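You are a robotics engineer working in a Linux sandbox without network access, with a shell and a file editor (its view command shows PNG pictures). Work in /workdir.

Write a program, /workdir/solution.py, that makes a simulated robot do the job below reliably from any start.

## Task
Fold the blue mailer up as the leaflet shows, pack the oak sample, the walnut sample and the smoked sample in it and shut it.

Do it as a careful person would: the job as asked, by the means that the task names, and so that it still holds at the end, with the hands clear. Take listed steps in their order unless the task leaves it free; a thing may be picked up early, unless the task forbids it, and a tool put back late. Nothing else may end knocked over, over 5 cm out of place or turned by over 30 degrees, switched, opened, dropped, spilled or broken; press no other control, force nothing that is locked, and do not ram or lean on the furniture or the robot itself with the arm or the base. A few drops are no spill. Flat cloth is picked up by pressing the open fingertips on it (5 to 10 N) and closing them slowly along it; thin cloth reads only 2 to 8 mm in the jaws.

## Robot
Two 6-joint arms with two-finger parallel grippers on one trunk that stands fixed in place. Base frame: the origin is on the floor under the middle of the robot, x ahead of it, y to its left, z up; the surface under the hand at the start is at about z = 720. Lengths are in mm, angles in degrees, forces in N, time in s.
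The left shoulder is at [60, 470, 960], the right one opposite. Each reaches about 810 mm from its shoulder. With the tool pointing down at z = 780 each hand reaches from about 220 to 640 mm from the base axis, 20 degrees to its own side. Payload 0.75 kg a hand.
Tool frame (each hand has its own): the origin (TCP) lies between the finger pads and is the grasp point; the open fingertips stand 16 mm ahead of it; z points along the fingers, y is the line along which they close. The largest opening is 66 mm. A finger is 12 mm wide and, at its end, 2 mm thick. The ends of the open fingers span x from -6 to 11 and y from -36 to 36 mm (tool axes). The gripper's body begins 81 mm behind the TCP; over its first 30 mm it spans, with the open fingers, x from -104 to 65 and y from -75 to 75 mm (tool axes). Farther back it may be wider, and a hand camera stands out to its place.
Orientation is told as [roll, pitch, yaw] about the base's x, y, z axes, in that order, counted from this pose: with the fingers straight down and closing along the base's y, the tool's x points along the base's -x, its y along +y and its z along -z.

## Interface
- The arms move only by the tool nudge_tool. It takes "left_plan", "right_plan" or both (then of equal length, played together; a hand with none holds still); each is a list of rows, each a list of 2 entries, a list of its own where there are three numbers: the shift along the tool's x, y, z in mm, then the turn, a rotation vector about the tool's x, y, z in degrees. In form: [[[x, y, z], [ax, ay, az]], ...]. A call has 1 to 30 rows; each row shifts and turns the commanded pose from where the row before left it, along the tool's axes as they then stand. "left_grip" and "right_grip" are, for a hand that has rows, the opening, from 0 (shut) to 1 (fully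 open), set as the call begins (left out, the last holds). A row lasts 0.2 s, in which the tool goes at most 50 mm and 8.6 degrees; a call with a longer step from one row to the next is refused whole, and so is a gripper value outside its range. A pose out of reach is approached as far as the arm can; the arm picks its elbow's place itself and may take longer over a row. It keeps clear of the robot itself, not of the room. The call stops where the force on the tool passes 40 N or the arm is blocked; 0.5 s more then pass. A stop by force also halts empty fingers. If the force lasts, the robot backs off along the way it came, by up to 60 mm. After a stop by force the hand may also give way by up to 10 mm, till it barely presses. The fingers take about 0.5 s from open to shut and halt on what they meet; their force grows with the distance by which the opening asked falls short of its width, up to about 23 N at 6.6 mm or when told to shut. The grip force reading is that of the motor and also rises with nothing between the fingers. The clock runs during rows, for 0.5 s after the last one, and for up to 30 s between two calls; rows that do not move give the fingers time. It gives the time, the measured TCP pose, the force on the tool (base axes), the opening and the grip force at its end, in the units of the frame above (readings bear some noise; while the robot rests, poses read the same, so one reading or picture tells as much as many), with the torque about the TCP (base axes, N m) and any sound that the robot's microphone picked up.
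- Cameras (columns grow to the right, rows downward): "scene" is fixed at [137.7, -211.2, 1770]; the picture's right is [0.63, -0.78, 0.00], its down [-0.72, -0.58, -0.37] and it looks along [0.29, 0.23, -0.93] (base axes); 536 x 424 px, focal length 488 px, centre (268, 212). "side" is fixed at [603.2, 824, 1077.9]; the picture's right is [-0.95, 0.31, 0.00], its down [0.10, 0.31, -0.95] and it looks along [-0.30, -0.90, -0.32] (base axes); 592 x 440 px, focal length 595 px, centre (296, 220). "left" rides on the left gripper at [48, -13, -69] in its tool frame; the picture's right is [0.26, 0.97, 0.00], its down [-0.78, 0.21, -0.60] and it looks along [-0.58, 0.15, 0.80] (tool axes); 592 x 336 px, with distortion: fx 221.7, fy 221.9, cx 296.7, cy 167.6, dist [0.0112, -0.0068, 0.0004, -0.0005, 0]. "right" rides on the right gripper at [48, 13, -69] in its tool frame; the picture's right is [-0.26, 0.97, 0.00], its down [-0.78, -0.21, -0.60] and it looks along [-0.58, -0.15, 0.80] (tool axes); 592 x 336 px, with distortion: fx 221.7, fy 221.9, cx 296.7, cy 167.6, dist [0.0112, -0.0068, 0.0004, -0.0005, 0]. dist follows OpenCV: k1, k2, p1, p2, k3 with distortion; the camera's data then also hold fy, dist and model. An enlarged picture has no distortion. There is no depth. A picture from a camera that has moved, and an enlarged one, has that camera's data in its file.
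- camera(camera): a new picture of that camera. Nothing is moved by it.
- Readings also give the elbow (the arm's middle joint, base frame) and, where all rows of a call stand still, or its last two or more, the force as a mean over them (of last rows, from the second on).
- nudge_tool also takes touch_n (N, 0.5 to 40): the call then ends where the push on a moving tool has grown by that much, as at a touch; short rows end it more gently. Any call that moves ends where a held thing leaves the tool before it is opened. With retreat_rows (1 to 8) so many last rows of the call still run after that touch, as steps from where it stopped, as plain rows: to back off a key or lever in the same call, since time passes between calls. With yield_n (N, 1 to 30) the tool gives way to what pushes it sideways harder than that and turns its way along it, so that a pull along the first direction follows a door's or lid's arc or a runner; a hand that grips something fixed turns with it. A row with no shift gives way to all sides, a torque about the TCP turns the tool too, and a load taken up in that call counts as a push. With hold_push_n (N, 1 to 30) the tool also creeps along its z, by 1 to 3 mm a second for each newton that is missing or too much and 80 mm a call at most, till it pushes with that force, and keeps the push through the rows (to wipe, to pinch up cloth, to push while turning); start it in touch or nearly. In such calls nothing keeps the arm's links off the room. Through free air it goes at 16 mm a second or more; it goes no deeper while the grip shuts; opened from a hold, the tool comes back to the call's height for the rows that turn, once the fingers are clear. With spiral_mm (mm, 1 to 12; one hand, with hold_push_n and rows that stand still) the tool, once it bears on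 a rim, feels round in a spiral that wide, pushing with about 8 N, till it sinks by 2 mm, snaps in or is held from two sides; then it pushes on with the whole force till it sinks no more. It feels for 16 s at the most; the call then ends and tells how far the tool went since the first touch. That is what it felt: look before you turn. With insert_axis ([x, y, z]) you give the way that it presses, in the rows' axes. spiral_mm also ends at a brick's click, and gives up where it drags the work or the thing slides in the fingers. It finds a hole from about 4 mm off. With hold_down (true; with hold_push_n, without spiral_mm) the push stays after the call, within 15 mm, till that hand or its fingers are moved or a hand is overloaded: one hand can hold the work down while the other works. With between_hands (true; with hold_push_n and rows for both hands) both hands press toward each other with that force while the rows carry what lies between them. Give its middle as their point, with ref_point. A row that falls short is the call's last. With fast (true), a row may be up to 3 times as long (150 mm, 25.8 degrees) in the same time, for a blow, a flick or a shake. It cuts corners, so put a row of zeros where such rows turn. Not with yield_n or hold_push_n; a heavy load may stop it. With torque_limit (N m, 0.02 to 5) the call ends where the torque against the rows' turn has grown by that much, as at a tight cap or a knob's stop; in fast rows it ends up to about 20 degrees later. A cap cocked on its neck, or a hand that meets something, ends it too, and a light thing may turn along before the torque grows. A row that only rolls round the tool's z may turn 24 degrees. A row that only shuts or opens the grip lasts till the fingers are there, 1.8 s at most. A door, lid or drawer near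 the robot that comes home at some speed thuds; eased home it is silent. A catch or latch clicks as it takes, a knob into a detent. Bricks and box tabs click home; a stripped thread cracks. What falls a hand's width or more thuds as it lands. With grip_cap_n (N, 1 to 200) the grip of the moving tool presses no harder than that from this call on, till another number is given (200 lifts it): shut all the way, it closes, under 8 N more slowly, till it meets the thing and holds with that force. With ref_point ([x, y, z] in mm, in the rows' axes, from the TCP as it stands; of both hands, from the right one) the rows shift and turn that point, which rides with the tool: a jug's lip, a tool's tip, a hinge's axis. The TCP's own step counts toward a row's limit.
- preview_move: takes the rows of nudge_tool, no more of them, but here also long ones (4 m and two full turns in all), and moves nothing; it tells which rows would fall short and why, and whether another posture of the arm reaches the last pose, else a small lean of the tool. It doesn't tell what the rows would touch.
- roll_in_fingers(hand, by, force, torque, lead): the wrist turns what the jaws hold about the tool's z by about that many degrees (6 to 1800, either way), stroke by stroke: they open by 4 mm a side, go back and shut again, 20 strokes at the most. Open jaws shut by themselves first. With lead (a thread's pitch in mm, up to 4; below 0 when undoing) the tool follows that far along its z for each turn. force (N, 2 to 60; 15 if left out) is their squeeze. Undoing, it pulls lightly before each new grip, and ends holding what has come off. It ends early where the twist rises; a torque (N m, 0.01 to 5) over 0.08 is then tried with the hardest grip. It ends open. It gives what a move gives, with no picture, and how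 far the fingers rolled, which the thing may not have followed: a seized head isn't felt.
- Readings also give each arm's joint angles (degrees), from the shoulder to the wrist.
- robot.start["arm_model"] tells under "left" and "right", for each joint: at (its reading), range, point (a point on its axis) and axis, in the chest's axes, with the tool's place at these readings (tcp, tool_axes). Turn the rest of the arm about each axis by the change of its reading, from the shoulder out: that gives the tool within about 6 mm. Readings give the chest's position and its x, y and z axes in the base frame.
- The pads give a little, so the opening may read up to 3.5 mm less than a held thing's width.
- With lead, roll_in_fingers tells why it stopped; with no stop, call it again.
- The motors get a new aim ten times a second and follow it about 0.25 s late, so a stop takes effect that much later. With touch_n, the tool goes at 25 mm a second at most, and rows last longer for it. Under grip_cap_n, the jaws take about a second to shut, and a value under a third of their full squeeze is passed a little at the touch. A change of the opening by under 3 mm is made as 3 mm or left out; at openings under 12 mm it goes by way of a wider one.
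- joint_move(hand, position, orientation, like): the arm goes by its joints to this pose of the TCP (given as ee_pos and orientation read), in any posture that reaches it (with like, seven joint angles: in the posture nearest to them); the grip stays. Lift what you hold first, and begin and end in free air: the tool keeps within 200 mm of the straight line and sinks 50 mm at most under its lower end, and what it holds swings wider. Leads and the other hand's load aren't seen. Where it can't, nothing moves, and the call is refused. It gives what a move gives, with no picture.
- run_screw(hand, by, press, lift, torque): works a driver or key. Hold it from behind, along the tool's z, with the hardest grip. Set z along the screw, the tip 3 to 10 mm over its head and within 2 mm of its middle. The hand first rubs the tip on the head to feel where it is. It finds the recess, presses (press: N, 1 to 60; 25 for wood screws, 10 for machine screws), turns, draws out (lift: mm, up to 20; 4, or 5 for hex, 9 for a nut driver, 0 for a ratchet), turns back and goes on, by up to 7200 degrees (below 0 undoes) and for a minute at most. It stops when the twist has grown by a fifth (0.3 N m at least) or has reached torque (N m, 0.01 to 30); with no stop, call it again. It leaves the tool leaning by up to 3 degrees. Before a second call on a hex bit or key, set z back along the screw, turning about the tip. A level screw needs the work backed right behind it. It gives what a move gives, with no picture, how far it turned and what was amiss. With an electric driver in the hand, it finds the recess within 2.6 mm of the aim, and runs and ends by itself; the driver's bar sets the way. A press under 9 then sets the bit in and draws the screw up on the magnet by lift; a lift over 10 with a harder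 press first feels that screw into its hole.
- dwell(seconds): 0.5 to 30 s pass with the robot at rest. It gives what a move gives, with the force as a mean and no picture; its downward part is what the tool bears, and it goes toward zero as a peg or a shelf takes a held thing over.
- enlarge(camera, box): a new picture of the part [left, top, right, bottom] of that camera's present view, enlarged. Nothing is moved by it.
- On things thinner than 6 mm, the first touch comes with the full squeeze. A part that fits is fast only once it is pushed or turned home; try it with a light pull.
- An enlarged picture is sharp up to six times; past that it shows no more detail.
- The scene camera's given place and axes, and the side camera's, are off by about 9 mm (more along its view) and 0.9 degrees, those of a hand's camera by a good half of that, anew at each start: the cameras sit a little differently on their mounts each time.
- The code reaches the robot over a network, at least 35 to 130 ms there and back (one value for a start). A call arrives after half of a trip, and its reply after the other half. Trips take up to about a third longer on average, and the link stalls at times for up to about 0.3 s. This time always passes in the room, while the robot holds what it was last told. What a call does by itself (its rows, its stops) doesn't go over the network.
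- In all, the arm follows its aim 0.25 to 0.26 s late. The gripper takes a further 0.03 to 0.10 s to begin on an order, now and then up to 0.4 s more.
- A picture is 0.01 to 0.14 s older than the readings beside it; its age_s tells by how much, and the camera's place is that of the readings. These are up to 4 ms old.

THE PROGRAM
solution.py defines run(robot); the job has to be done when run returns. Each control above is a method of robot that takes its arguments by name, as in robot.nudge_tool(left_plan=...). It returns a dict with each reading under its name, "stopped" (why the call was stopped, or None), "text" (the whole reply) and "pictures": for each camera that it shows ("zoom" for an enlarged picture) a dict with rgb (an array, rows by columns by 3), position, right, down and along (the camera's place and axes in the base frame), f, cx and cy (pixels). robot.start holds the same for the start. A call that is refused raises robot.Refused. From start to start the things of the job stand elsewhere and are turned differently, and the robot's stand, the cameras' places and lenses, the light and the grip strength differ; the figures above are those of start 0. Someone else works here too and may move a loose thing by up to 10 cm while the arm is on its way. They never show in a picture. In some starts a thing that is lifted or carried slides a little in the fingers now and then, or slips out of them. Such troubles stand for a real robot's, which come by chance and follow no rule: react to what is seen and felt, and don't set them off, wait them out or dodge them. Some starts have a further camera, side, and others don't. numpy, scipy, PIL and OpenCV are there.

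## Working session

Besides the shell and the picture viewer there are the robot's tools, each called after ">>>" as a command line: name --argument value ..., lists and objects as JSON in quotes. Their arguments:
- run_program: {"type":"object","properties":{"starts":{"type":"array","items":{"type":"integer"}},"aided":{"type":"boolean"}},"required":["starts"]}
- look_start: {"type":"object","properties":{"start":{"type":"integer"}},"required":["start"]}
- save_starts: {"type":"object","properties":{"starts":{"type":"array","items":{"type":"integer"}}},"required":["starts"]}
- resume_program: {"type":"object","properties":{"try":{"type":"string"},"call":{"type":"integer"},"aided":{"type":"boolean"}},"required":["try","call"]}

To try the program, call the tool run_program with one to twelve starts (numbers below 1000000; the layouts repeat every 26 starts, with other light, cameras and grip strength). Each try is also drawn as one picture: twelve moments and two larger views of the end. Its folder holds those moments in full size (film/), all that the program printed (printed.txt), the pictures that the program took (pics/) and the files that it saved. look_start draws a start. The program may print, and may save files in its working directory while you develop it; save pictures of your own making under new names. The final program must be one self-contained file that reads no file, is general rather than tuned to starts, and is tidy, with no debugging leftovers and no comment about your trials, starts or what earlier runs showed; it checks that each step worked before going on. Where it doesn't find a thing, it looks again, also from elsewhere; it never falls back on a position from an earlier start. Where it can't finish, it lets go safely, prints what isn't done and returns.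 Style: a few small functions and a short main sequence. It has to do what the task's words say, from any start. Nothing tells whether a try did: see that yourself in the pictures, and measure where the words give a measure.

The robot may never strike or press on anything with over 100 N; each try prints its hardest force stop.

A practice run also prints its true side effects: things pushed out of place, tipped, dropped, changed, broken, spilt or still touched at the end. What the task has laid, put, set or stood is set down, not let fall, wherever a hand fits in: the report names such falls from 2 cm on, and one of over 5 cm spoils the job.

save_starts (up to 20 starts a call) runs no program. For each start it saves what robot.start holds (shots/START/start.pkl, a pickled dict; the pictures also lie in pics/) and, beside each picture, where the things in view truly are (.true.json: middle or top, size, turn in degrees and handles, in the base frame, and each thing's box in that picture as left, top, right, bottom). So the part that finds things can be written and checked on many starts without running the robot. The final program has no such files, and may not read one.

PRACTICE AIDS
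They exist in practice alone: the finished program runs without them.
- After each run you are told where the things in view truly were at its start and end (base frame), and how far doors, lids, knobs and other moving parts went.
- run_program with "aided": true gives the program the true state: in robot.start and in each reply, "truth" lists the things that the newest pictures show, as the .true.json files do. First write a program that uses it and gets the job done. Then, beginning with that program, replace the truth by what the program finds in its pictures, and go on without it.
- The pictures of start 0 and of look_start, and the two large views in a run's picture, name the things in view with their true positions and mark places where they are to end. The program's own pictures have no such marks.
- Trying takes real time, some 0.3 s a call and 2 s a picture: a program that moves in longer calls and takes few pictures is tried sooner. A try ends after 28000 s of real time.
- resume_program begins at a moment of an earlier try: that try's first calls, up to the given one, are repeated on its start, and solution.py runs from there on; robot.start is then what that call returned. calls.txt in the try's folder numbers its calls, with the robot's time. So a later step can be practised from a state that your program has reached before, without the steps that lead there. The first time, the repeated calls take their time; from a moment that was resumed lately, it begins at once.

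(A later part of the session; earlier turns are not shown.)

View /workdir/dev/a.png

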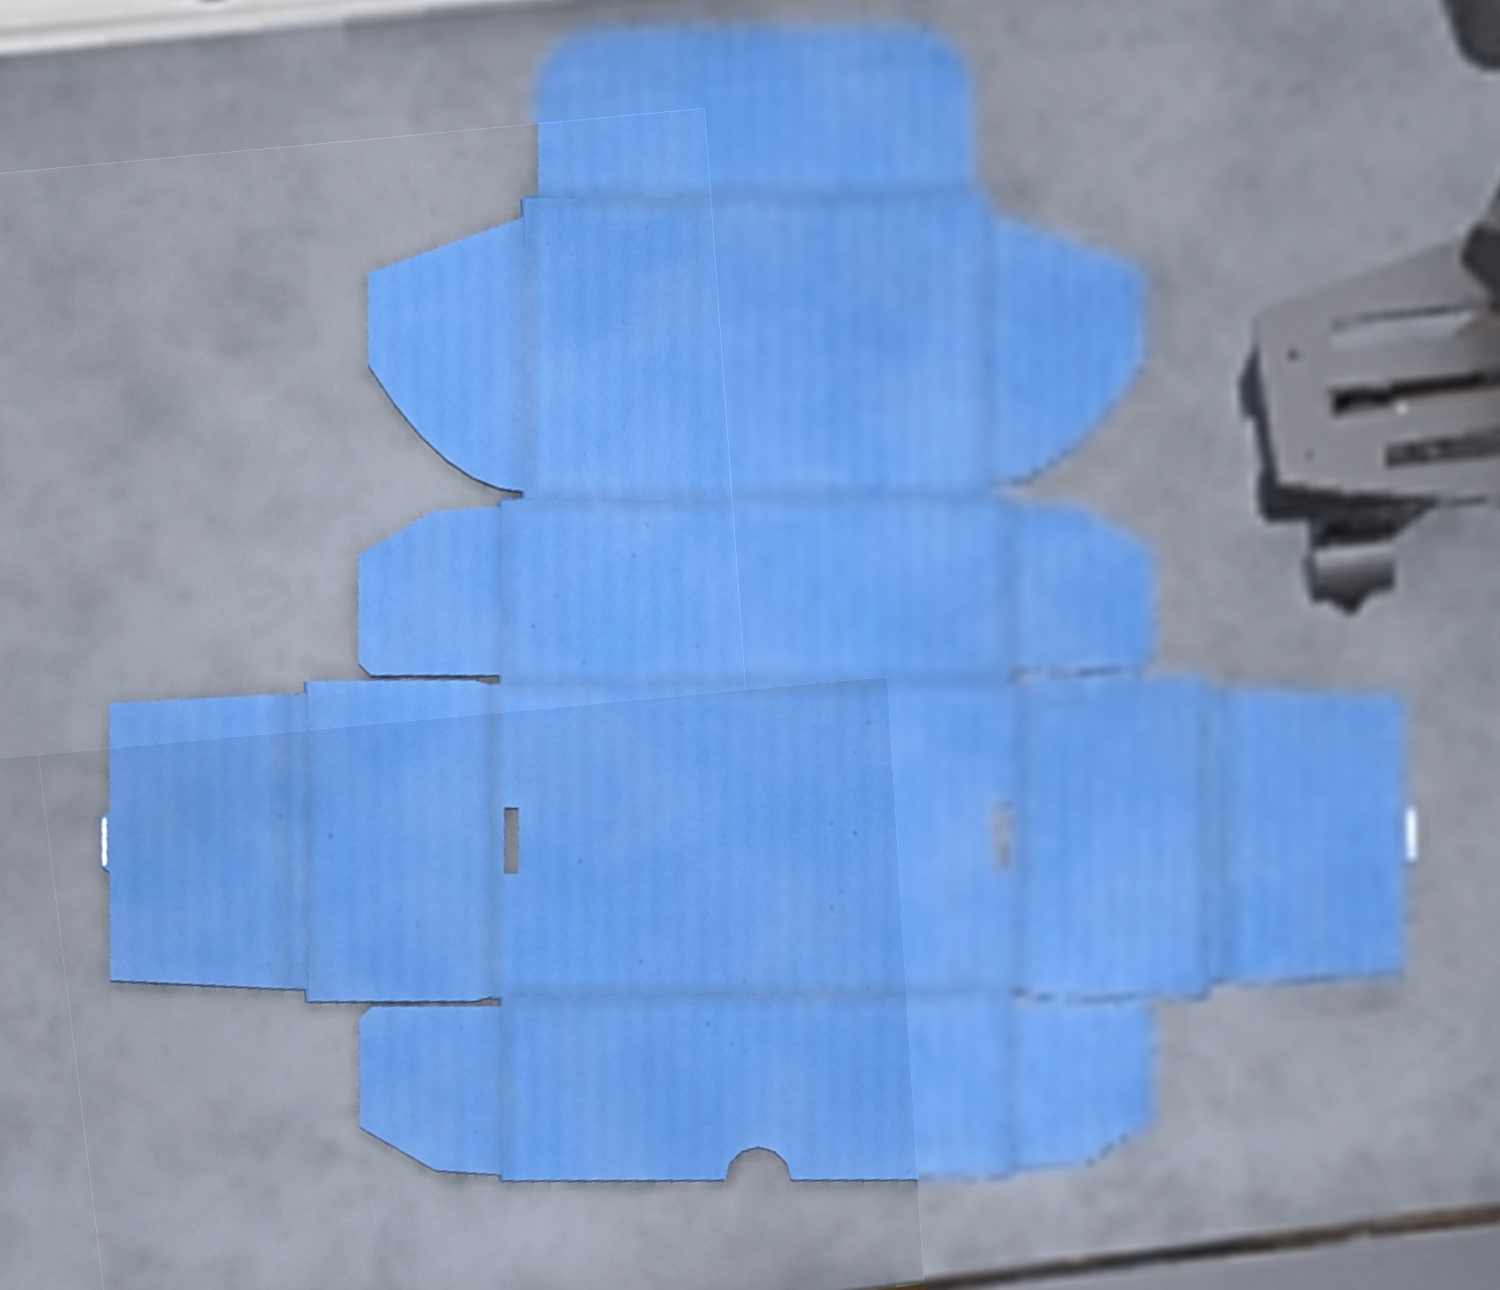

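```bash
cd /workdir
cat > dev/base.py <<'E'
import numpy as np, pickle, time, cv2
from scipy.spatial.transform import Rotation as Rot, Slerp
R0=np.diag([-1.,1,-1])
def rotv(v): return Rot.from_rotvec(np.radians(v)).as_matrix()
def rvec(R): return np.degrees(Rot.from_matrix(R).as_rotvec())
def ori(rpy): return Rot.from_euler('xyz',rpy,degrees=True).as_matrix()@R0
def unit(v): v=np.asarray(v,float); return v/np.linalg.norm(v)
def frame(z,x):
    z=unit(z); x=unit(np.asarray(x,float)-z*(z@np.asarray(x,float))); return np.column_stack([x,np.cross(z,x),z])
class Rig:
    def __init__(s,robot):
        s.robot=robot; s.last=robot.start; s.cmd={h:s.read(h) for h in('left','right')}; s.log=[]; s.out=open('log.txt','w')
    def say(s,*a):
        with np.printoptions(precision=1,suppress=True,linewidth=200): print(*a,file=s.out,flush=True)
    def read(s,h): return np.array(s.last[h+'_ee_pos'],float),ori(s.last[h+'_orientation'])
    def go(s,step=25,turn=6,hold=0,grip={},n=None,kw={},**tg):
        """tg: hand -> (p,R) or list of them"""
        tg={h:(t if isinstance(t,list) else [t]) for h,t in tg.items()}
        rows={h:[] for h in tg}; cur={h:s.cmd[h] for h in tg}
        for k in range(len(next(iter(tg.values())))):
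            m=n or max(1,*[int(np.ceil(max(np.linalg.norm(tg[h][k][0]-cur[h][0])/step,np.linalg.norm(rvec(cur[h][1].T@tg[h][k][1]))/turn))) for h in tg])
            for h in tg:
                p0,Ra=cur[h]; p1,Rb=tg[h][k]; w=rvec(Ra.T@Rb)/m; d=(np.array(p1)-p0)/m
                for i in range(m):
                    rows[h].append([list((Ra@rotv(w*i)).T@d),list(w)])
                cur[h]=(np.array(p1,float),Rb)
        for h in tg: rows[h]+=[[[0,0,0],[0,0,0]]]*hold
        N=len(next(iter(rows.values())))
        for i in range(0,N,30):
            a={h+'_plan':rows[h][i:i+30] for h in tg}; a.update({h+'_grip':g for h,g in grip.items()})
            s.last=s.robot.nudge_tool(**a,**kw)
            if s.last['stopped']:
                s.say('STOP',s.last['stopped'])
                for h in tg: cur[h]=s.read(h)
                break
        s.cmd.update(cur)
        s.log.append(dict(kind='move',cmd=dict(s.cmd),r={k:v for k,v in s.last.items() if k not in('pictures',)}))
        return s.last
    def pic(s,cam,box=None,tag=''):
        r=s.robot.camera(camera=cam) if box is None else s.robot.enlarge(camera=cam,box=[float(x) for x in box])
        p=next(iter(r['pictures'].values()))
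        s.log.append(dict(kind='pic',cam=cam,box=box,tag=tag,pic=p,truth=r.get('truth'),cmd=dict(s.cmd),r={k:v for k,v in s.last.items() if k not in('pictures',)}))
        s.truth=r.get('truth')
        return p
    def save(s): pickle.dump(dict(start=s.robot.start,log=s.log),open('log.pkl','wb'))
def truebox(truth):
    m=[t for t in truth if t['name']=='blue mailer'][0]; a=np.radians(m['yaw'])
    return np.array([m['centre'][0],m['centre'][1],720.]),np.array([[np.cos(a),-np.sin(a),0],[np.sin(a),np.cos(a),0],[0,0,1]])
def proj(c,P):
    d=np.asarray(P,float)-np.array(c['position']); x=d@np.array(c['right']); y=d@np.array(c['down']); z=d@np.array(c['along'])
    return np.stack([c['cx']+c['f']*x/z,c['cy']+c.get('fy',c['f'])*y/z],-1)
def zoombox(c,P,half):
    q=proj(c,P); d=(np.asarray(P)-c['position'])@c['along']; h=half*c['f']/d; H,W=c['rgb'].shape[:2]
    w=h*W/H
    x=np.clip(q[0],w,W-w); y=np.clip(q[1],h,H-h)
    return [x-w,y-h,x+w,y+h]
E
cat > dev/e1.py <<'E'
def run(robot):
    g=Rig(robot); c,B=truebox(robot.start['truth'])
    side=robot.start['pictures']['side']
    try:
      park={'left':(np.array([350,330,950.]),R0),'right':(np.array([350,-330,950.]),R0)}
      g.go(**park,grip={'left':1,'right':1})
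      for h,sg in(('left',1),('right',-1)):
        g.pic(h,tag='open'); g.go(**{h:g.cmd[h]},hold=4,grip={h:.5}); g.pic(h,tag='half'); g.go(**{h:g.cmd[h]},hold=4,grip={h:0}); g.pic(h,tag='shut')
        for (x,y,z,yaw,tilt,tdir) in [(-20,0,130,0,0,0),(-20,0,70,0,0,0),(-20,100,70,-45,0,0),(0,140,100,-90,0,0),(0,140,60,-90,0,0),(0,60,60,-90,0,0),(0,60,60,-90,25,-90),(0,140,60,-90,45,-90),(0,180,90,-90,60,-90),(60,100,90,-90,30,-90),(100,60,90,-135,0,0),(0,-60,90,-90,0,0),(-60,-40,90,0,0,0),(0,0,130,0,25,0),(0,0,130,0,-20,0),(0,0,130,45,0,0),(-20,0,130,0,0,0)]:
            a=np.radians(tdir*sg); ax=np.array([np.sin(a),-np.cos(a),0])
            R=rotv(ax*tilt)@ori([0,0,yaw*sg])
            p=c+[x,y*sg,z]
            g.go(**{h:(p,R)},hold=1); g.pic(h,tag='cal')
            if (x,y,z,yaw)in[(-20,0,70,0),(0,140,60,-90)] and tilt==0: g.pic('side',zoombox(side,p+[0,0,50],110),tag='finger')
        g.go(**{h:park[h]})
    finally: g.save()
E
cat dev/base.py dev/e1.py > solution.py
```

```text
(no output)
```

>>> run_program --starts '[14]' --aided true

```text
start 14: the program ran to its end; ended at 92 s after 85 calls; force stops 0; side effects: none; picture: runs/005_start14/film.png
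truly, at the start (base frame, mm): blue mailer middle [328.0, -14.0, 721.0], turned -79.0 degrees; oak sample middle [470.0, 301.0, 728.0], turned -158.0 degrees; blue mailer inside top [332.0, -13.0, 723.0], turned -79.0 degrees; walnut sample middle [547.0, 218.0, 728.0], turned -1.0 degrees; smoked sample middle [510.0, -177.0, 728.0], turned 35.0 degrees; blue mailer right outer wall middle [351.0, -131.0, 721.0], turned to -0.0 degrees (shut 90.0, open 0.0); blue mailer right back ear middle [428.0, -104.0, 721.0], turned to 0.0 degrees (shut 90.0, open 0.0); blue mailer right wall top middle [357.0, -164.0, 721.0], turned to -0.0 degrees (shut 90.0, open 0.0); blue mailer right inner wall middle [364.0, -197.0, 721.0], turned to -0.0 degrees (shut 90.0, open 0.0); blue mailer right front ear middle [270.0, -135.0, 721.0], turned to -0.0 degrees (shut 90.0, open 0.0); blue mailer right lid wing middle [507.0, -81.0, 721.0], turned to 0.0 degrees (shut 90.0, open 0.0); blue mailer back wall middle [409.0, 2.0, 721.0], turned to -0.0 degrees (shut 90.0, open 0.0); blue mailer lid middle [488.0, 17.0, 721.0], turned to -0.0 degrees (shut 90.0, open 0.0); blue mailer front wall middle [248.0, -30.0, 721.0], turned to 0.0 degrees (shut 90.0, open 0.0); blue mailer left wall top middle [299.0, 136.0, 721.0], turned to -0.0 degrees (shut 90.0, open 0.0); blue mailer left inner wall middle [292.0, 168.0, 721.0], turned to -0.0 degrees (shut 90.0, open 0.0)
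truly, at the end (base frame, mm): blue mailer middle [328.0, -14.0, 721.0], turned -79.0 degrees; oak sample middle [470.0, 301.0, 728.0], turned -158.0 degrees; blue mailer inside top [332.0, -13.0, 723.0], turned -79.0 degrees; walnut sample middle [547.0, 218.0, 728.0], turned -1.0 degrees; smoked sample middle [510.0, -177.0, 728.0], turned 35.0 degrees; brass wing nut middle [348.0, 468.0, 730.0], turned -20.0 degrees; blue mailer right inner wall middle [364.0, -197.0, 721.0], turned to -0.0 degrees (shut 90.0, open 0.0); steel collar middle [423.0, 470.0, 725.0], turned 180.0 degrees; blue mailer right wall top middle [357.0, -164.0, 721.0], turned to -0.0 degrees (shut 90.0, open 0.0); six-sided core middle [508.0, 535.0, 798.0], turned -90.0 degrees; blue mailer left inner wall middle [292.0, 168.0, 721.0], turned to -0.0 degrees (shut 90.0, open 0.0); blue mailer right outer wall middle [351.0, -131.0, 721.0], turned to -0.0 degrees (shut 90.0, open 0.0); end disc middle [348.0, 540.0, 726.0], turned -180.0 degrees; end disc middle [423.0, 540.0, 726.0], turned -180.0 degrees; blue mailer right front ear middle [270.0, -135.0, 721.0], turned to -0.0 degrees (shut 90.0, open 0.0); blue mailer left wall top middle [299.0, 136.0, 721.0], turned to -0.0 degrees (shut 90.0, open 0.0)
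truly, parts that move: blue mailer right outer wall turns from 90 (shut) to 0 (open) degrees: -0 at the start, -0 to -0 on the way, -0 at the end; blue mailer right back ear turns from 90 (shut) to 0 (open) degrees: 0 at the start, 0 to 0 on the way, 0 at the end; blue mailer right wall top turns from 90 (shut) to 0 (open) degrees: -0 at the start, -0 to -0 on the way, -0 at the end; blue mailer right inner wall turns from 90 (shut) to 0 (open) degrees: -0 at the start, -0 to -0 on the way, -0 at the end; blue mailer right front ear turns from 90 (shut) to 0 (open) degrees: -0 at the start, -0 to -0 on the way, -0 at the end; blue mailer right lid wing turns from 90 (shut) to 0 (open) degrees: 0 at the start, 0 to 0 on the way, 0 at the end; blue mailer back wall turns from 90 (shut) to 0 (open) degrees: -0 at the start, -0 to -0 on the way, -0 at the end; blue mailer lid turns from 90 (shut) to 0 (open) degrees: -0 at the start, -0 to -0 on the way, -0 at the end
```

```bash
cd /workdir; cat > dev/an.py <<'E'
import sys,glob,pickle,numpy as np,cv2
sys.path.insert(0,'/workdir/dev')
from base import *
from PIL import Image
np.set_printoptions(precision=1,suppress=True,linewidth=200)
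def rundir(n=None):
    ds=sorted(glob.glob('/workdir/runs/*'),key=lambda d:int(d.split('/')[-1].split('_')[0]))
    if n is None: return ds[-1]
    if int(n)<0: return ds[int(n)]
    return [d for d in ds if int(d.split('/')[-1].split('_')[0])==int(n)][0]
def load(n=None): return pickle.load(open(rundir(n)+'/log.pkl','rb'))
def mont(ims,cols=3,w=None,out='/workdir/dev/a.png',labels=None):
    w=w or ims[0].shape[1]; h=max(int(i.shape[0]*w/i.shape[1]) for i in ims); T=[]
    for k,i in enumerate(ims):
        t=np.zeros((h,w,3),np.uint8); r=cv2.resize(i,(w,int(i.shape[0]*w/i.shape[1])),interpolation=cv2.INTER_AREA); t[:len(r)]=r
        cv2.putText(t,str(labels[k] if labels else k),(4,18),0,.55,(255,0,0),2); T.append(t)
    while len(T)%cols: T.append(T[0]*0)
    Image.fromarray(np.vstack([np.hstack(T[i:i+cols]) for i in range(0,len(T),cols)])).save(out)
HALF=[(0,-102.3),(5.3,-103.7),(9.3,-107.6),(10.7,-112.8),(85.5,-112.8),(85.5,-110.3),(107,-108.5),(132.3,-94.5),(132.3,-58),(128.7,-54.5),(86,-54.5),(86,-52),(92,-53),(150,-53),(150,-49.3),(215,-46),(215,46),(150,49.3),(150,53),(92,53),(86,52),(86,54.5),(128.7,54.5),(132.3,58),(132.3,94.5),(107,108.5),(85.5,110.3),(85.5,112.4),(78,112.4),(78,115),(86.5,116.5),(104,126),(117,139.6),(129.3,157),(129.3,188),(78,206),(78,212.5),(72.5,212.5),(72.5,249),(70,259),(62.5,266.5),(52.5,269),(0,269)]
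OUT=np.array(HALF+[(-u,v) for u,v in HALF[-2:0:-1]],float)
E
python3 - <<'E'
import sys; sys.path.insert(0,'/workdir/dev')
from an import *
d=load(); c,B=truebox(d['start']['truth']); P=c+np.c_[OUT,np.full(len(OUT),2.6)]@B.T
ims=[]
for e in d['log']:
    if e['kind']=='pic' and e['cam']=='left':
        im=e['pic']['rgb'].copy(); cv2.polylines(im,[(proj(e['pic'],P)*16).astype(np.int32)],True,(255,255,0),1,cv2.LINE_AA,4); ims.append(im)
mont([ims[i] for i in (0,2,3,4,6,7,9,10,11,12,15,17)],3,530)
mont([e['pic']['rgb'] for e in d['log'] if e['kind']=='pic' and e['cam']=='side'],2,out='/workdir/dev/b.png')
E
```

```text
(no output)
```

View /workdir/dev/a.png

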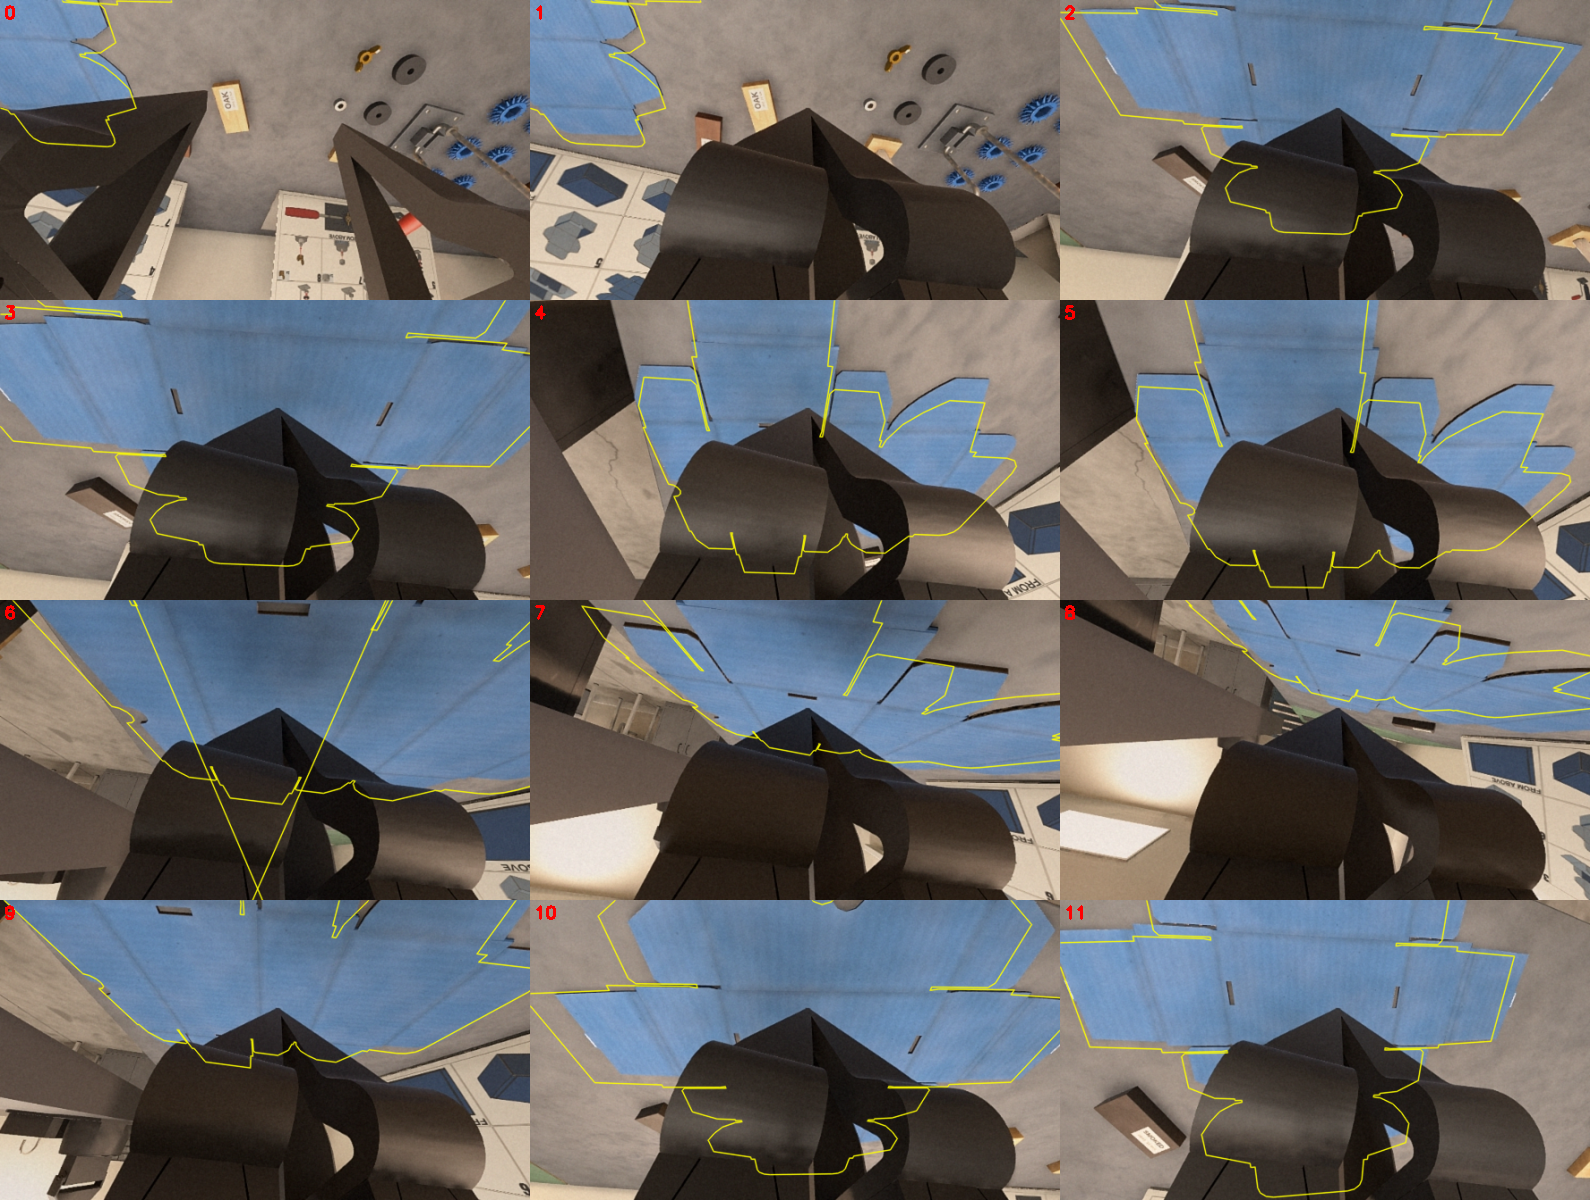

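View /workdir/dev/b.png

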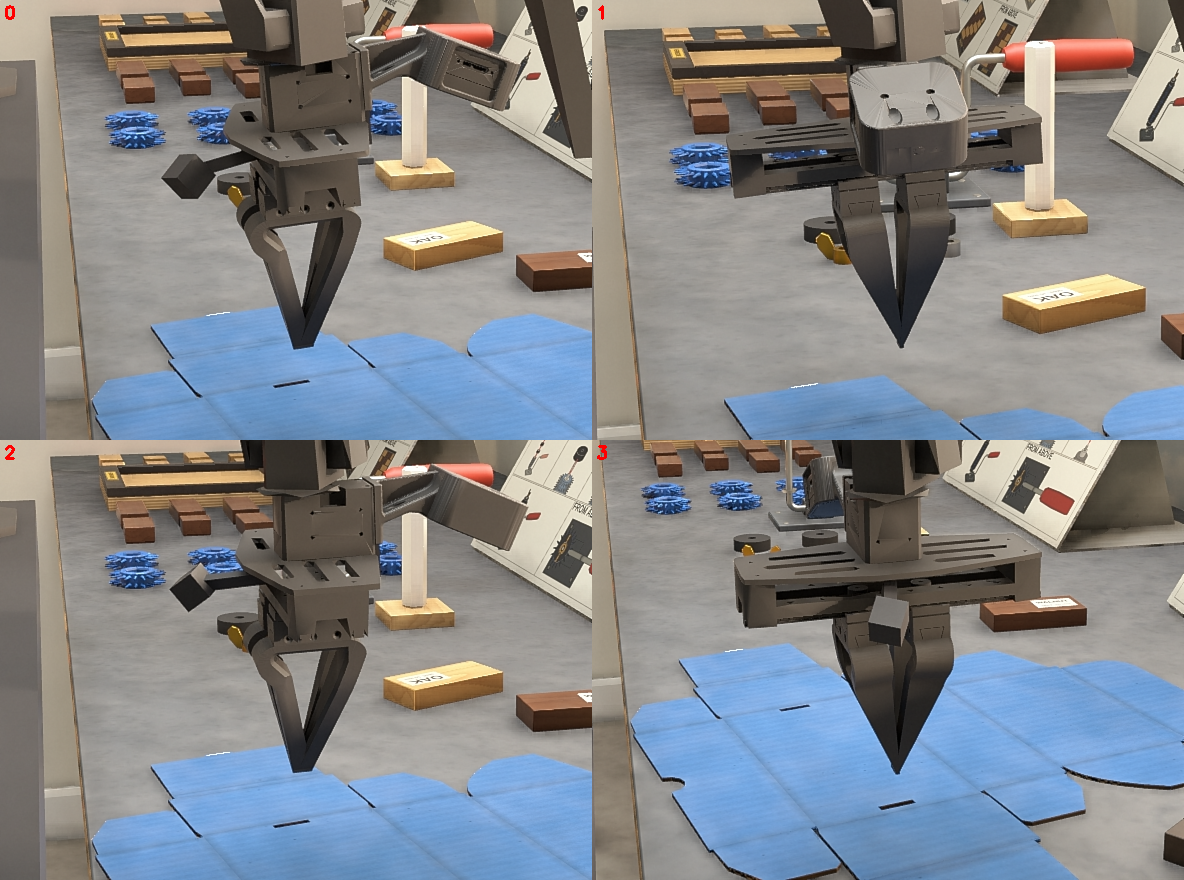

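```bash
cd /workdir; cat > dev/pnp.py <<'E'
from an import *
from scipy.optimize import least_squares
from scipy import ndimage as ndi
def undist(pic):
    if 'dist' not in pic: return pic['rgb']
    K=np.array([[pic['f'],0,pic['cx']],[0,pic['fy'],pic['cy']],[0,0,1]])
    return cv2.undistort(pic['rgb'],K,np.array(pic['dist']))
def samples(poly,ds=3):
    P=[];T=[]
    for a,b in zip(poly,np.roll(poly,-1,0)):
        L=np.linalg.norm(b-a); n=int(L//ds)
        for k in range(n): P.append(a+(b-a)*(k+.5)/n); T.append((b-a)/L)
    return np.array(P),np.array(T)
def campose(pic):
    return np.array(pic['position']),Rot.from_matrix(np.column_stack([pic['right'],pic['down'],pic['along']])).as_matrix()
def pj(pic,p,R,P):
    d=(P-p)@R; z=np.maximum(d[:,2],1)
    return np.c_[pic['cx']-.5+pic['f']*d[:,0]/z,pic['cy']-.5+pic.get('fy',pic['f'])*d[:,1]/z],d[:,2]
def fitflat(pic,c,B,t=2.6):
    im=undist(pic).astype(np.float32); blue=im[...,2]-im[...,0]; lum=im.mean(2)
    p0,Ra=campose(pic); H,W=blue.shape
    dark=ndi.binary_dilation(ndi.binary_opening(im.max(2)<75,iterations=4),iterations=3)
    S,T=samples(OUT); N=np.c_[T[:,1],-T[:,0]]
    P=c+np.c_[S,np.full(len(S),t)]@B.T; N3=np.c_[N,0*N[:,0]]@B.T; T3=np.c_[T,0*T[:,0]]@B.T
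    slit=(abs(abs(S[:,1])-53.5)<2)&(abs(S[:,0])<132)&(abs(S[:,0])>80)
    x=np.zeros(6)
    pose=lambda x:(p0+x[:3],rotv(x[3:])@Ra)
    for rng in (45,30,20,12,8,5,3,3):
        p,R=pose(x); q,z=pj(pic,p,R,P); q2,_=pj(pic,p,R,P+T3*.5); q3,_=pj(pic,p,R,P+N3*.5)
        tt=q2-q; tt/=np.linalg.norm(tt,axis=1)[:,None]+1e-9; n=np.c_[tt[:,1],-tt[:,0]]; n*=np.sign(((q3-q)*n).sum(1))[:,None]
        s=np.arange(-rng-2,rng+2.1,.5); Q=(q[:,None]+s[None,:,None]*n[:,None]).astype(np.float32)
        pr=cv2.remap(blue,Q[...,0],Q[...,1],cv2.INTER_LINEAR,borderValue=np.nan); gr=-ndi.gaussian_filter1d(pr,2,axis=1,order=1)*2
        dk=cv2.remap(dark.astype(np.uint8),Q[...,0],Q[...,1],cv2.INTER_NEAREST); gr[dk>0]=0
        gr=np.nan_to_num(gr); k=(gr*np.exp(-.5*(s/rng)**2)).argmax(1).clip(1,len(s)-2); i=np.arange(len(k))
        a,b,d=gr[i,k-1],gr[i,k],gr[i,k+1]; off=s[k]+.5*np.clip((a-d)/(2*(a-2*b+d)-1e-6),-1,1)
        ok=(b>8)&(z>20)&(a>0)&(d>0)&~slit
        tg=q+off[:,None]*n
        def res(x):
            p,R=pose(x); qq,_=pj(pic,p,R,P[ok]); return np.r_[((qq-tg[ok])*n[ok]).sum(1),x[:3]/10*rng/6,x[3:]/3*rng/6]
        x=least_squares(res,x,loss='cauchy',f_scale=max(.5,rng/6)).x
    r=res(x)[:-6]
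    return pose(x),x,ok.sum(),np.median(abs(r))
if __name__=='__main__':
    d=load(sys.argv[1]); c,B=truebox(d['start']['truth']); ims=[]; out=[]
    for e in d['log']:
        if e['kind']=='pic' and e['tag']=='cal':
            h=e['cam']; (p,R),x,n,m=fitflat(e['pic'],c,B); p0,Ra=campose(e['pic'])
            tp,tR=np.array(e['r'][h+'_ee_pos']),ori(e['r'][h+'_orientation']); D=R@Ra.T
            tip=tp+tR@[0,0,16]; tiptrue=p+D@(tip-p0)
            print(h[0],np.array(e['r'][h+'_joint angles'])[[0,1,3,4,5,6]],'dtip',tiptrue-tip,'rot',x[3:],'tool',tR.T@x[3:],n,round(m,2),'lag',tp-e['cmd'][h][0])
            out.append((h,e['r'],p,R,p0,Ra,n,m,e['cmd'][h]))
    pickle.dump((d['start']['arm_model'],out),open(rundir(sys.argv[1])+'/pnp.pkl','wb'))
E
cd dev; python3 pnp.py 5
```

```text
l [62.7 45.2 60.1 -0.2 74.8 62.4] dtip [ -3.3 -14.2   2.7] rot [-0.  -4.8 -0.1] tool [ 0.  -4.8  0.1] 205 0.12 lag [1.8 0.9 0.1]
l [62.7 49.7 62.6 -0.2 67.2 62.5] dtip [ -4.3 -14.8   2.7] rot [-0.1 -4.5 -0.5] tool [ 0.1 -4.5  0.6] 131 0.12 lag [ 3.7 -1.3  4.9]
l [57.2 35.8 92.5 -0.3 52.4 12.3] dtip [ -6.2 -15.7   2.6] rot [-0.5 -4.  -1.5] tool [-2.5 -3.2  1.4] 197 0.2 lag [ 0.5  0.5 -7. ]
l [ 52.4  28.9  97.9  -0.2  53.7 -37.6] dtip [ -6.9 -12.3   2.2] rot [-0.6 -3.6 -1.3] tool [-3.6 -0.6  1.3] 221 0.23 lag [-1.7 -0.8 -5.3]
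l [ 52.3  32.2  99.   -0.3  48.2 -37.7] dtip [ -8.  -13.1   2.1] rot [-0.8 -3.4 -1.5] tool [-3.4 -0.8  1.6] 218 0.26 lag [ 0.8 -2.5  5. ]
l [ 57.7  42.5  79.4  -0.4  58.1 -32.3] dtip [ -9.1 -12.9   2.3] rot [-0.8 -3.7 -1. ] tool [-3.7 -0.8  1. ] 86 0.11 lag [0.8 0.7 2.7]
l [ 51.7  35.9  99.5  32.2  29.4 -64.8] dtip [-16.3 -11.7  -0.5] rot [-0.5 -2.7 -1. ] tool [-2.1 -0.5  2. ] 73 0.1 lag [-0.3  0.5 -7.2]
l [  37.3   31.   122.4   95.5   34.4 -139.8] dtip [-21.2  -5.4  -4.2] rot [ 1.3 -0.3 -2.6] tool [1.5 1.4 2.1] 211 0.16 lag [ 0.7 -2.2 -3.9]
l [  26.2   29.7  130.7  103.4   53.2 -157.2] dtip [-26.   -5.1  -6.2] rot [ 1.6  0.8 -3.4] tool [3.3 1.6 1. ] 352 0.14 lag [ 0.5 -1.8 -1.7]
l [ 40.7  31.7  99.7  41.1  35.3 -80.8] dtip [-14.   -7.9  -0.6] rot [ 1.  -2.4 -1.2] tool [-1.5  1.   2.2] 153 0.15 lag [0.4 1.6 2.8]
l [ 48.8  52.   54.6   0.   73.5 -85.6] dtip [-8.1 -7.9  2.2] rot [ 0.4 -3.5 -0.1] tool [-2.2  2.7  0.1] 134 0.23 lag [0.9 2.5 2.1]
l [ 62.8  70.3  18.8  -0.2  91.1 -30. ] dtip [-11.4 -12.1   2. ] rot [-0.5 -4.4  1. ] tool [-4.4 -0.3 -1. ] 120 0.15 lag [8.  9.2 0.4]
l [67.  52.6 56.3 -0.3 72.2 64.3] dtip [ -4.6 -14.8   2.5] rot [-0.4 -4.6 -0.3] tool [ 0.2 -4.6  0.2] 186 0.1 lag [  9.3  13.9 -11.9]
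l [ 67.5  40.5  74.7 -26.9  57.7  78.1] dtip [ -8.  -20.7   8.7] rot [-1.4 -4.1 -1.4] tool [ 1.7 -4.2  0.7] 215 0.17 lag [10.8 10.7 -9.8]
l [54.4 60.9 32.1 15.3 99.4 53. ] dtip [ -3.3 -10.9  -3.8] rot [ 1.5 -5.   0.9] tool [-1.3 -4.9 -1.5] 202 0.14 lag [9.  7.9 0.2]
l [ 59.8  47.9  57.1  -0.4  76.  102.3] dtip [ -2.3 -11.3   2.6] rot [ 0.7 -4.9 -0.2] tool [ 2.8 -4.   0.1] 192 0.12 lag [  9.2  10.8 -10.9]
l [61.5 45.5 61.9 -0.5 73.7 59.9] dtip [ -3.  -14.9   2.5] rot [ 0.1 -4.7 -0.2] tool [-0.2 -4.7  0.1] 165 0.12 lag [ 10.   11.2 -11.5]
r [61.4 39.6 70.  -0.3 70.6 61.4] dtip [ 6.6  3.3 -6.4] rot [ 0.5 -0.8 -0.1] tool [-0.5 -0.8  0.1] 134 0.15 lag [ 1.5 -0.7  3.1]
r [61.4 44.6 72.1 -0.3 62.8 61.4] dtip [ 5.6  2.4 -6.1] rot [ 0.7 -1.2  0.1] tool [-0.7 -1.2 -0.1] 91 0.16 lag [3.3 2.4 7.1]
r [55.4 32.2 99.  -0.2 49.4 10.5] dtip [ 4.6  9.  -6.2] rot [ 0.6 -0.8  0.4] tool [ 0.2 -1.  -0.3] 92 0.09 lag [-1.3  1.5 -4.9]
r [ 50.1  25.7 103.1  -0.3  51.5 -39.6] dtip [ 0.  11.8 -6.1] rot [ 0.2 -0.6  0.1] tool [ 0.6 -0.2 -0.1] 158 0.22 lag [-0.6  3.3 -3.5]
r [ 50.1  29.2 104.3  -0.3  45.7 -39.6] dtip [-0.4 12.2 -6.5] rot [ 0.3 -0.7  0.2] tool [ 0.7 -0.3 -0.2] 149 0.26 lag [1.4 4.8 6.4]
r [ 55.8  38.3  87.2  -0.4  54.5 -34. ] dtip [-1.7 12.3 -6.6] rot [ 0.3 -1.   0.1] tool [ 1.  -0.3 -0.1] 120 0.17 lag [ 1.5 -2.2  5. ]
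r [ 49.5  32.7 105.3  35.8  27.8 -70.5] dtip [-2.4 13.1 -2.6] rot [-0.  -0.7  0.2] tool [ 0.5  0.  -0.5] 62 0.11 lag [-0.8  0.8 -4. ]
r [  33.8   28.7  126.5   95.8   36.2 -143.9] dtip [-4.4 11.7 -1.3] rot [-0.7  0.1  0.4] tool [-0.3  0.7 -0.2] 231 0.14 lag [-0.1  4.2  0.6]
r [  21.7   28.5  133.3  100.6   55.2 -159.5] dtip [-5.6 10.8  0.8] rot [-0.8  0.3  0.7] tool [-0.8  0.8 -0.1] 399 0.13 lag [0.9 4.8 1.4]
r [ 37.8  28.8 104.8  43.7  34.8 -86.2] dtip [-2.5 12.1 -1.9] rot [-0.3 -0.7 -0.1] tool [ 0.6  0.3 -0.3] 171 0.14 lag [-0.6 -2.   4.5]
r [ 46.8  47.   64.1   0.1  68.7 -87.6] dtip [-7.3  9.5 -6.2] rot [-0.2 -1.4 -0.1] tool [0.9 1.1 0.1] 133 0.18 lag [ 1.5 -1.4  2.9]
r [ 62.6  58.3  42.2  -0.6  79.5 -27.5] dtip [-2.4 12.2 -6.5] rot [ 0.3 -1.2 -0.3] tool [ 1.2 -0.3  0.3] 96 0.08 lag [ 1.4 -0.6  2.1]
r [67.  48.3 64.3 -0.5 68.6 67.2] dtip [ 4.5  2.6 -6. ] rot [ 0.8 -1.5  0.2] tool [-0.8 -1.5 -0.2] 110 0.16 lag [ 3.2 -3.2 -9.7]
r [ 67.8  37.4  80.1 -28.1  57.1  82.2] dtip [ 6.9  4.  -1.2] rot [ 1.  -0.8  0.6] tool [-1.1 -0.8 -0.1] 190 0.13 lag [ 2.6 -1.  -8. ]
r [53.6 51.7 49.4 15.4 90.9 52.4] dtip [  4.1   1.6 -10.1] rot [ 0.1 -0.9 -0.4] tool [-0.3 -0.9  0.3] 126 0.13 lag [ 1.8 -0.5  3.2]
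r [ 59.3  43.   65.9  -0.3  72.1 104.3] dtip [ 1.9 -3.5 -6.5] rot [ 0.6 -1.4  0. ] tool [-1.4 -0.6 -0. ] 77 0.15 lag [ 2.9 -2.1 -7.9]
r [61.2 41.  69.8 -0.4 70.1 61.9] dtip [ 6.3  2.5 -6.3] rot [ 0.6 -1.  -0.1] tool [-0.6 -1.   0.1] 121 0.15 lag [ 3.5 -2.  -8.6]
```

```bash
cd /workdir/dev; cat > kin.py <<'E'
from an import *
from scipy.optimize import least_squares
J=[0,1,3,4,5,6]
class Kin:
    def __init__(s,m,chest=(0,0,960)):
        s.at=np.array(m['at'])[J]; s.pt=np.array(m['point'])[J]+chest; s.ax=np.array([unit(a) for a in np.array(m['axis'])[J]])
        s.p=np.array(m['tcp'])+chest; s.R=Rot.from_matrix(np.array(m['tool_axes']).T).as_matrix()
    def chain(s,q):
        R=np.eye(3); t=np.zeros(3); pts=[];axs=[]
        for k in range(6):
            pts.append(R@s.pt[k]+t); axs.append(R@s.ax[k])
            D=rotv(s.ax[k]*(q[k]-s.at[k])); t=t+R@(s.pt[k]-D@s.pt[k]); R=R@D
        return R@s.p+t,R@s.R,np.array(pts),np.array(axs)
    def jac(s,q):
        p,R,pts,axs=s.chain(q); return np.vstack([np.cross(axs,p-pts).T*np.pi/180,axs.T])
    def ik(s,p,R,q):
        q=np.array(q,float)
        for _ in range(30):
            a,b,_,_=s.chain(q); e=np.r_[p-a,rvec(R@b.T)]
            if abs(e).max()<1e-3: break
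            Jm=s.jac(q); q+=np.clip(np.linalg.solve(Jm.T@Jm+1e-4*np.eye(6),Jm.T@e),-15,15)
        return q
    def grav(s,q):
        p,R,pts,axs=s.chain(q)
        ms=[(1,.8,(pts[1]+pts[2])/2*.6+.4*pts[2]),(2,.32,pts[2]*.4+pts[3]*.6),(3,.41,(pts[3]+pts[4])/2),(4,.12,pts[4]*.5+pts[5]*.5),(5,.6,p-R[:,2]*95-R[:,0]*10)]
        tau=np.zeros(6)
        for j,m,c in ms:
            for k in range(j+1): tau[k]+=np.cross((c-pts[k])/1000,[0,0,-9.81*m])@axs[k]
        return tau
if __name__=='__main__':
  np.set_printoptions(precision=2)
  am,D=pickle.load(open(rundir(sys.argv[1])+'/pnp.pkl','rb'))
  for h in('left','right'):
    K=Kin(am[h]); E=[d for d in D if d[0]==h]
    Q=[];T=[]
    for d in E:
        tp,tR=np.array(d[1][h+'_ee_pos']),ori(d[1][h+'_orientation']); q0=np.array(d[1][h+'_joint angles'])[J]
        q=K.ik(tp,tR,q0); Q.append(q); T.append((tp,tR,K.grav(q)))
        qc=K.ik(*d[8],q)
        if len(sys.argv)>2: print(q-q0,'lag',q-qc,'tau',T[-1][2])
    for mode in ('off','off+grav','off+grav+sign'):
        def res(x):
            r=[]
            for d,q,(tp,tR,tau) in zip(E,Q,T):
                dq=x[:6]+(x[12:18]*tau if 'grav' in mode else 0)+(x[18:24]*np.tanh(tau/.1) if 'sign' in mode else 0)
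                p,R,_,_=K.chain(q+dq); cp=tR.T@(d[4]-tp)+x[6:9]; cR=rotv(x[9:12])@tR.T@d[5]
                Dm=d[3]@(R@cR).T; tip=p+R@[0,0,16]; tipm=d[2]+Dm@(tip-(p+R@cp))
                r.append(np.r_[tipm-tip,rvec(Dm)*2])
            return np.r_[np.ravel(r),x*.02]
        s=least_squares(res,np.zeros(24),loss='soft_l1'); r=res(s.x)[:-24].reshape(-1,6)
        print(h,mode,'rms',np.sqrt((r**2).mean(0)),'\n  off',s.x[:6],'cam',s.x[6:12],'\n  gr',s.x[12:18],s.x[18:])
E
python3 kin.py 5 v | tail -62
```

```text
[ 0.06  0.01  0.01 -0.03 -0.01  0.07] lag [-0.11  0.07 -0.15 -0.28  0.17 -0.34] tau [ 0.    8.43  3.4   0.05  0.03 -0.  ]
[-0.02 -0.03  0.09 -0.03 -0.13  0.02] lag [-0.19 -0.27 -0.48 -0.28  0.16 -0.28] tau [0.   8.54 3.27 0.05 0.03 0.  ]
[-0.01 -0.06  0.07 -0.05 -0.1   0.05] lag [ 0.04  1.09 -0.42 -0.36 -0.1   0.26] tau [ 0.    7.21  2.8   0.01  0.05 -0.  ]
[-0.04 -0.06  0.04  0.06 -0.01  0.  ] lag [ 0.28  0.76 -0.12 -0.11 -0.21  0.34] tau [ 0.    6.73  2.85 -0.03  0.04  0.  ]
[-0.02 -0.04  0.04  0.04 -0.12  0.01] lag [ 0.19 -0.65 -0.02 -0.22 -0.1   0.25] tau [ 0.    6.83  2.69 -0.03  0.06 -0.  ]
[-0.    0.06 -0.12  0.05  0.16 -0.06] lag [-0.01 -0.28 -0.05 -0.32  0.4  -0.04] tau [ 0.    7.89  3.02 -0.02  0.05 -0.  ]
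[-0.01 -0.02 -0.04  0.06  0.08 -0.07] lag [-0.04  1.14 -0.67 -0.32  0.44 -0.06] tau [ 0.    7.14  2.72 -0.15  0.14  0.  ]
[ 0.07 -0.07  0.04  0.09 -0.09  0.03] lag [ 0.24  0.83 -0.94 -1.06 -0.24  1.39] tau [ 0.    5.93  1.88 -0.19 -0.4   0.  ]
[ 0.05 -0.01  0.05  0.05 -0.01 -0.08] lag [ 0.18  0.48 -0.61 -0.44 -0.02  0.86] tau [ 0.    5.39  1.44 -0.19 -0.57  0.  ]
[-0.02 -0.06  0.11  0.18 -0.15 -0.12] lag [-0.22 -0.46  0.21 -0.03  0.28 -0.08] tau [ 0.    6.98  2.88 -0.22  0.06  0.  ]
[ 0.01 -0.01  0.07 -0.04 -0.06 -0.03] lag [-0.24 -0.41  0.39  0.01  0.13  0.36] tau [ 0.    8.74  3.36 -0.06  0.    0.  ]
[-0.03 -0.29  0.51 -0.01 -0.26 -0.08] lag [-1.01 10.33 -6.01 -0.19 10.67 -3.81] tau [ 0.    9.51  3.55 -0.03  0.05 -0.  ]
[ 0.03 -0.02  0.03  0.03 -0.01 -0.03] lag [-1.32 -0.47  3.31 -0.31 -1.76 -4.02] tau [ 0.    8.74  3.32  0.05  0.01 -0.  ]
[ 0.01 -0.03  0.04 -0.02 -0.01  0.02] lag [-1.72 -0.41  2.7  -0.   -2.91 -3.12] tau [ 0.    8.03  3.3   0.28  0.06 -0.  ]
[-0.    0.04 -0.12  0.02  0.05  0.05] lag [-0.81  0.67 -1.44 -1.18  1.71 -2.7 ] tau [ 0.    9.13  3.39 -0.13 -0.11 -0.  ]
[-0.03  0.04  0.03  0.07  0.03  0.02] lag [-1.25  0.46  1.29 -0.38 -0.64 -3.65] tau [ 0.    8.53  3.36  0.06 -0.03 -0.  ]
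[ 0.05  0.03 -0.07  0.06 -0.03  0.03] lag [-1.32  0.39  1.56 -0.49 -0.95 -2.88] tau [ 0.    8.4   3.36  0.05  0.02 -0.  ]
left off rms [0.74 0.92 0.55 0.46 0.58 0.26] 
  off [ 2.35 -0.08 -0.09 -3.75 -1.56 41.22] cam [-0.08 27.47 -0.04  0.1  -0.84 37.95] 
  gr [0. 0. 0. 0. 0. 0.] [0. 0. 0. 0. 0. 0.]
left off+grav rms [0.68 0.85 0.54 0.52 0.45 0.32] 
  off [ 2.35 -0.45 -0.05 -3.75 -1.51 40.06] cam [ 0.21 26.3   0.99  0.11 -0.89 36.76] 
  gr [-0.    0.03  0.01  1.24  0.72 -0.25] [0. 0. 0. 0. 0. 0.]
left off+grav+sign rms [0.71 0.66 0.55 0.62 0.43 0.34] 
  off [ 2.34 -0.24 -0.04 -3.76 -1.41 34.42] cam [ 1.35 21.35  1.11  0.1  -0.91 31.11] 
  gr [-0.    0.03  0.03  0.27  2.01  0.21] [-0.   -0.24 -0.04  0.26 -0.44  2.08]
[-0.03 -0.07  0.08  0.06 -0.11 -0.09] lag [-0.08 -0.15 -0.35 -0.29  0.58 -0.08] tau [ 0.    8.    3.33  0.05  0.03 -0.  ]
[-0.03  0.01  0.01  0.02 -0.01 -0.05] lag [-0.08 -0.33 -0.88 -0.33  0.71 -0.03] tau [0.   8.15 3.16 0.05 0.03 0.  ]
[ 0.05 -0.04  0.    0.05 -0.09 -0.  ] lag [ 0.31  0.88 -0.46 -0.16  0.    0.42] tau [ 0.    6.83  2.69  0.01  0.05 -0.  ]
[ 0.05  0.07 -0.07  0.04  0.09  0.07] lag [ 0.44  0.91 -0.77 -0.23  0.22  0.78] tau [ 0.    6.4   2.77 -0.03  0.04  0.  ]
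[-0.01  0.04 -0.03 -0.04 -0.02 -0.01] lag [ 0.38 -0.61 -0.53 -0.3   0.3   0.7 ] tau [ 0.    6.51  2.59 -0.03  0.05 -0.  ]
[-0.05 -0.04 -0.02 -0.    0.01  0.04] lag [-0.17 -0.76  0.32 -0.37  0.36  0.15] tau [ 0.    7.49  2.9  -0.02  0.05 -0.  ]
[ 0.03 -0.08  0.03 -0.08 -0.11  0.11] lag [ 0.23  0.68 -0.45 -0.69  0.08  0.75] tau [ 0.    6.78  2.6  -0.15  0.11  0.  ]
[-0.04  0.06 -0.01  0.12 -0.04 -0.14] lag [ 0.65  0.07 -0.46  0.14 -0.32  0.5 ] tau [ 0.    5.63  1.76 -0.18 -0.42 -0.  ]
[ 0.03  0.03 -0.04  0.06 -0.   -0.03] lag [ 0.7   0.11 -0.46  0.67  0.08  0.1 ] tau [ 0.    5.18  1.32 -0.18 -0.58 -0.  ]
[ 0.05 -0.03  0.05 -0.07 -0.05  0.07] lag [-0.14 -0.89  0.56 -0.17  0.1   0.14] tau [ 0.    6.65  2.78 -0.22  0.03 -0.  ]
[ 0.02  0.09 -0.1   0.07  0.09  0.02] lag [-0.29 -0.33  0.04  0.21  0.18  0.33] tau [ 0.    8.4   3.27 -0.06  0.   -0.  ]
[ 0.01  0.11 -0.12 -0.01  0.08 -0.03] lag [ 0.05 -0.06 -0.29 -0.59  0.38 -0.04] tau [ 0.    9.15  3.49 -0.02  0.05 -0.  ]
[-0.02 -0.07  0.09  0.   -0.02  0.02] lag [-0.26  1.39 -0.7  -0.54  0.5   0.05] tau [ 0.    8.43  3.24  0.06  0.01 -0.  ]
[ 0.04  0.    0.06  0.01 -0.07  0.05] lag [-0.22  1.4  -0.93 -0.07  0.63 -0.16] tau [ 0.    7.75  3.22  0.28  0.03 -0.  ]
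[ 0.01 -0.02  0.01  0.03 -0.04  0.02] lag [ 0.03 -0.21 -0.35 -0.59  0.32  0.45] tau [ 0.    8.7   3.33 -0.13 -0.11 -0.  ]
[-0.04 -0.01 -0.02  0.07  0.01 -0.11] lag [-0.29  1.26 -0.75 -0.28  0.49 -0.29] tau [ 0.    8.18  3.29  0.06 -0.03 -0.  ]
[-0.05 -0.01 -0.04  0.04  0.1  -0.07] lag [-0.3   1.31 -0.66 -0.41  0.28  0.44] tau [ 0.    8.06  3.29  0.05  0.02 -0.  ]
right off rms [0.54 0.56 0.23 0.32 0.55 0.21] 
  off [ 0.73 -0.24  0.33 -0.77 -0.82 12.71] cam [ -6.88  -9.26   7.09  -0.16  -0.05 -11.73] 
  gr [0. 0. 0. 0. 0. 0.] [0. 0. 0. 0. 0. 0.]
right off+grav rms [0.54 0.48 0.26 0.34 0.5  0.24] 
  off [ 0.74 -0.27  0.07 -0.84 -0.9  12.5 ] cam [ -6.93  -8.88   7.28  -0.19  -0.04 -11.44] 
  gr [-0.   -0.01  0.12  0.42  0.13  1.23] [0. 0. 0. 0. 0. 0.]
right off+grav+sign rms [0.49 0.4  0.26 0.36 0.52 0.26] 
  off [ 0.74 -0.12  0.02 -0.83 -0.86 11.61] cam [ -7.04  -8.15   7.23  -0.2   -0.08 -10.55] 
  gr [ 0.   -0.01  0.13 -1.01  0.61  0.4 ] [ 0.   -0.12  0.02  0.32 -0.17  3.87]
```

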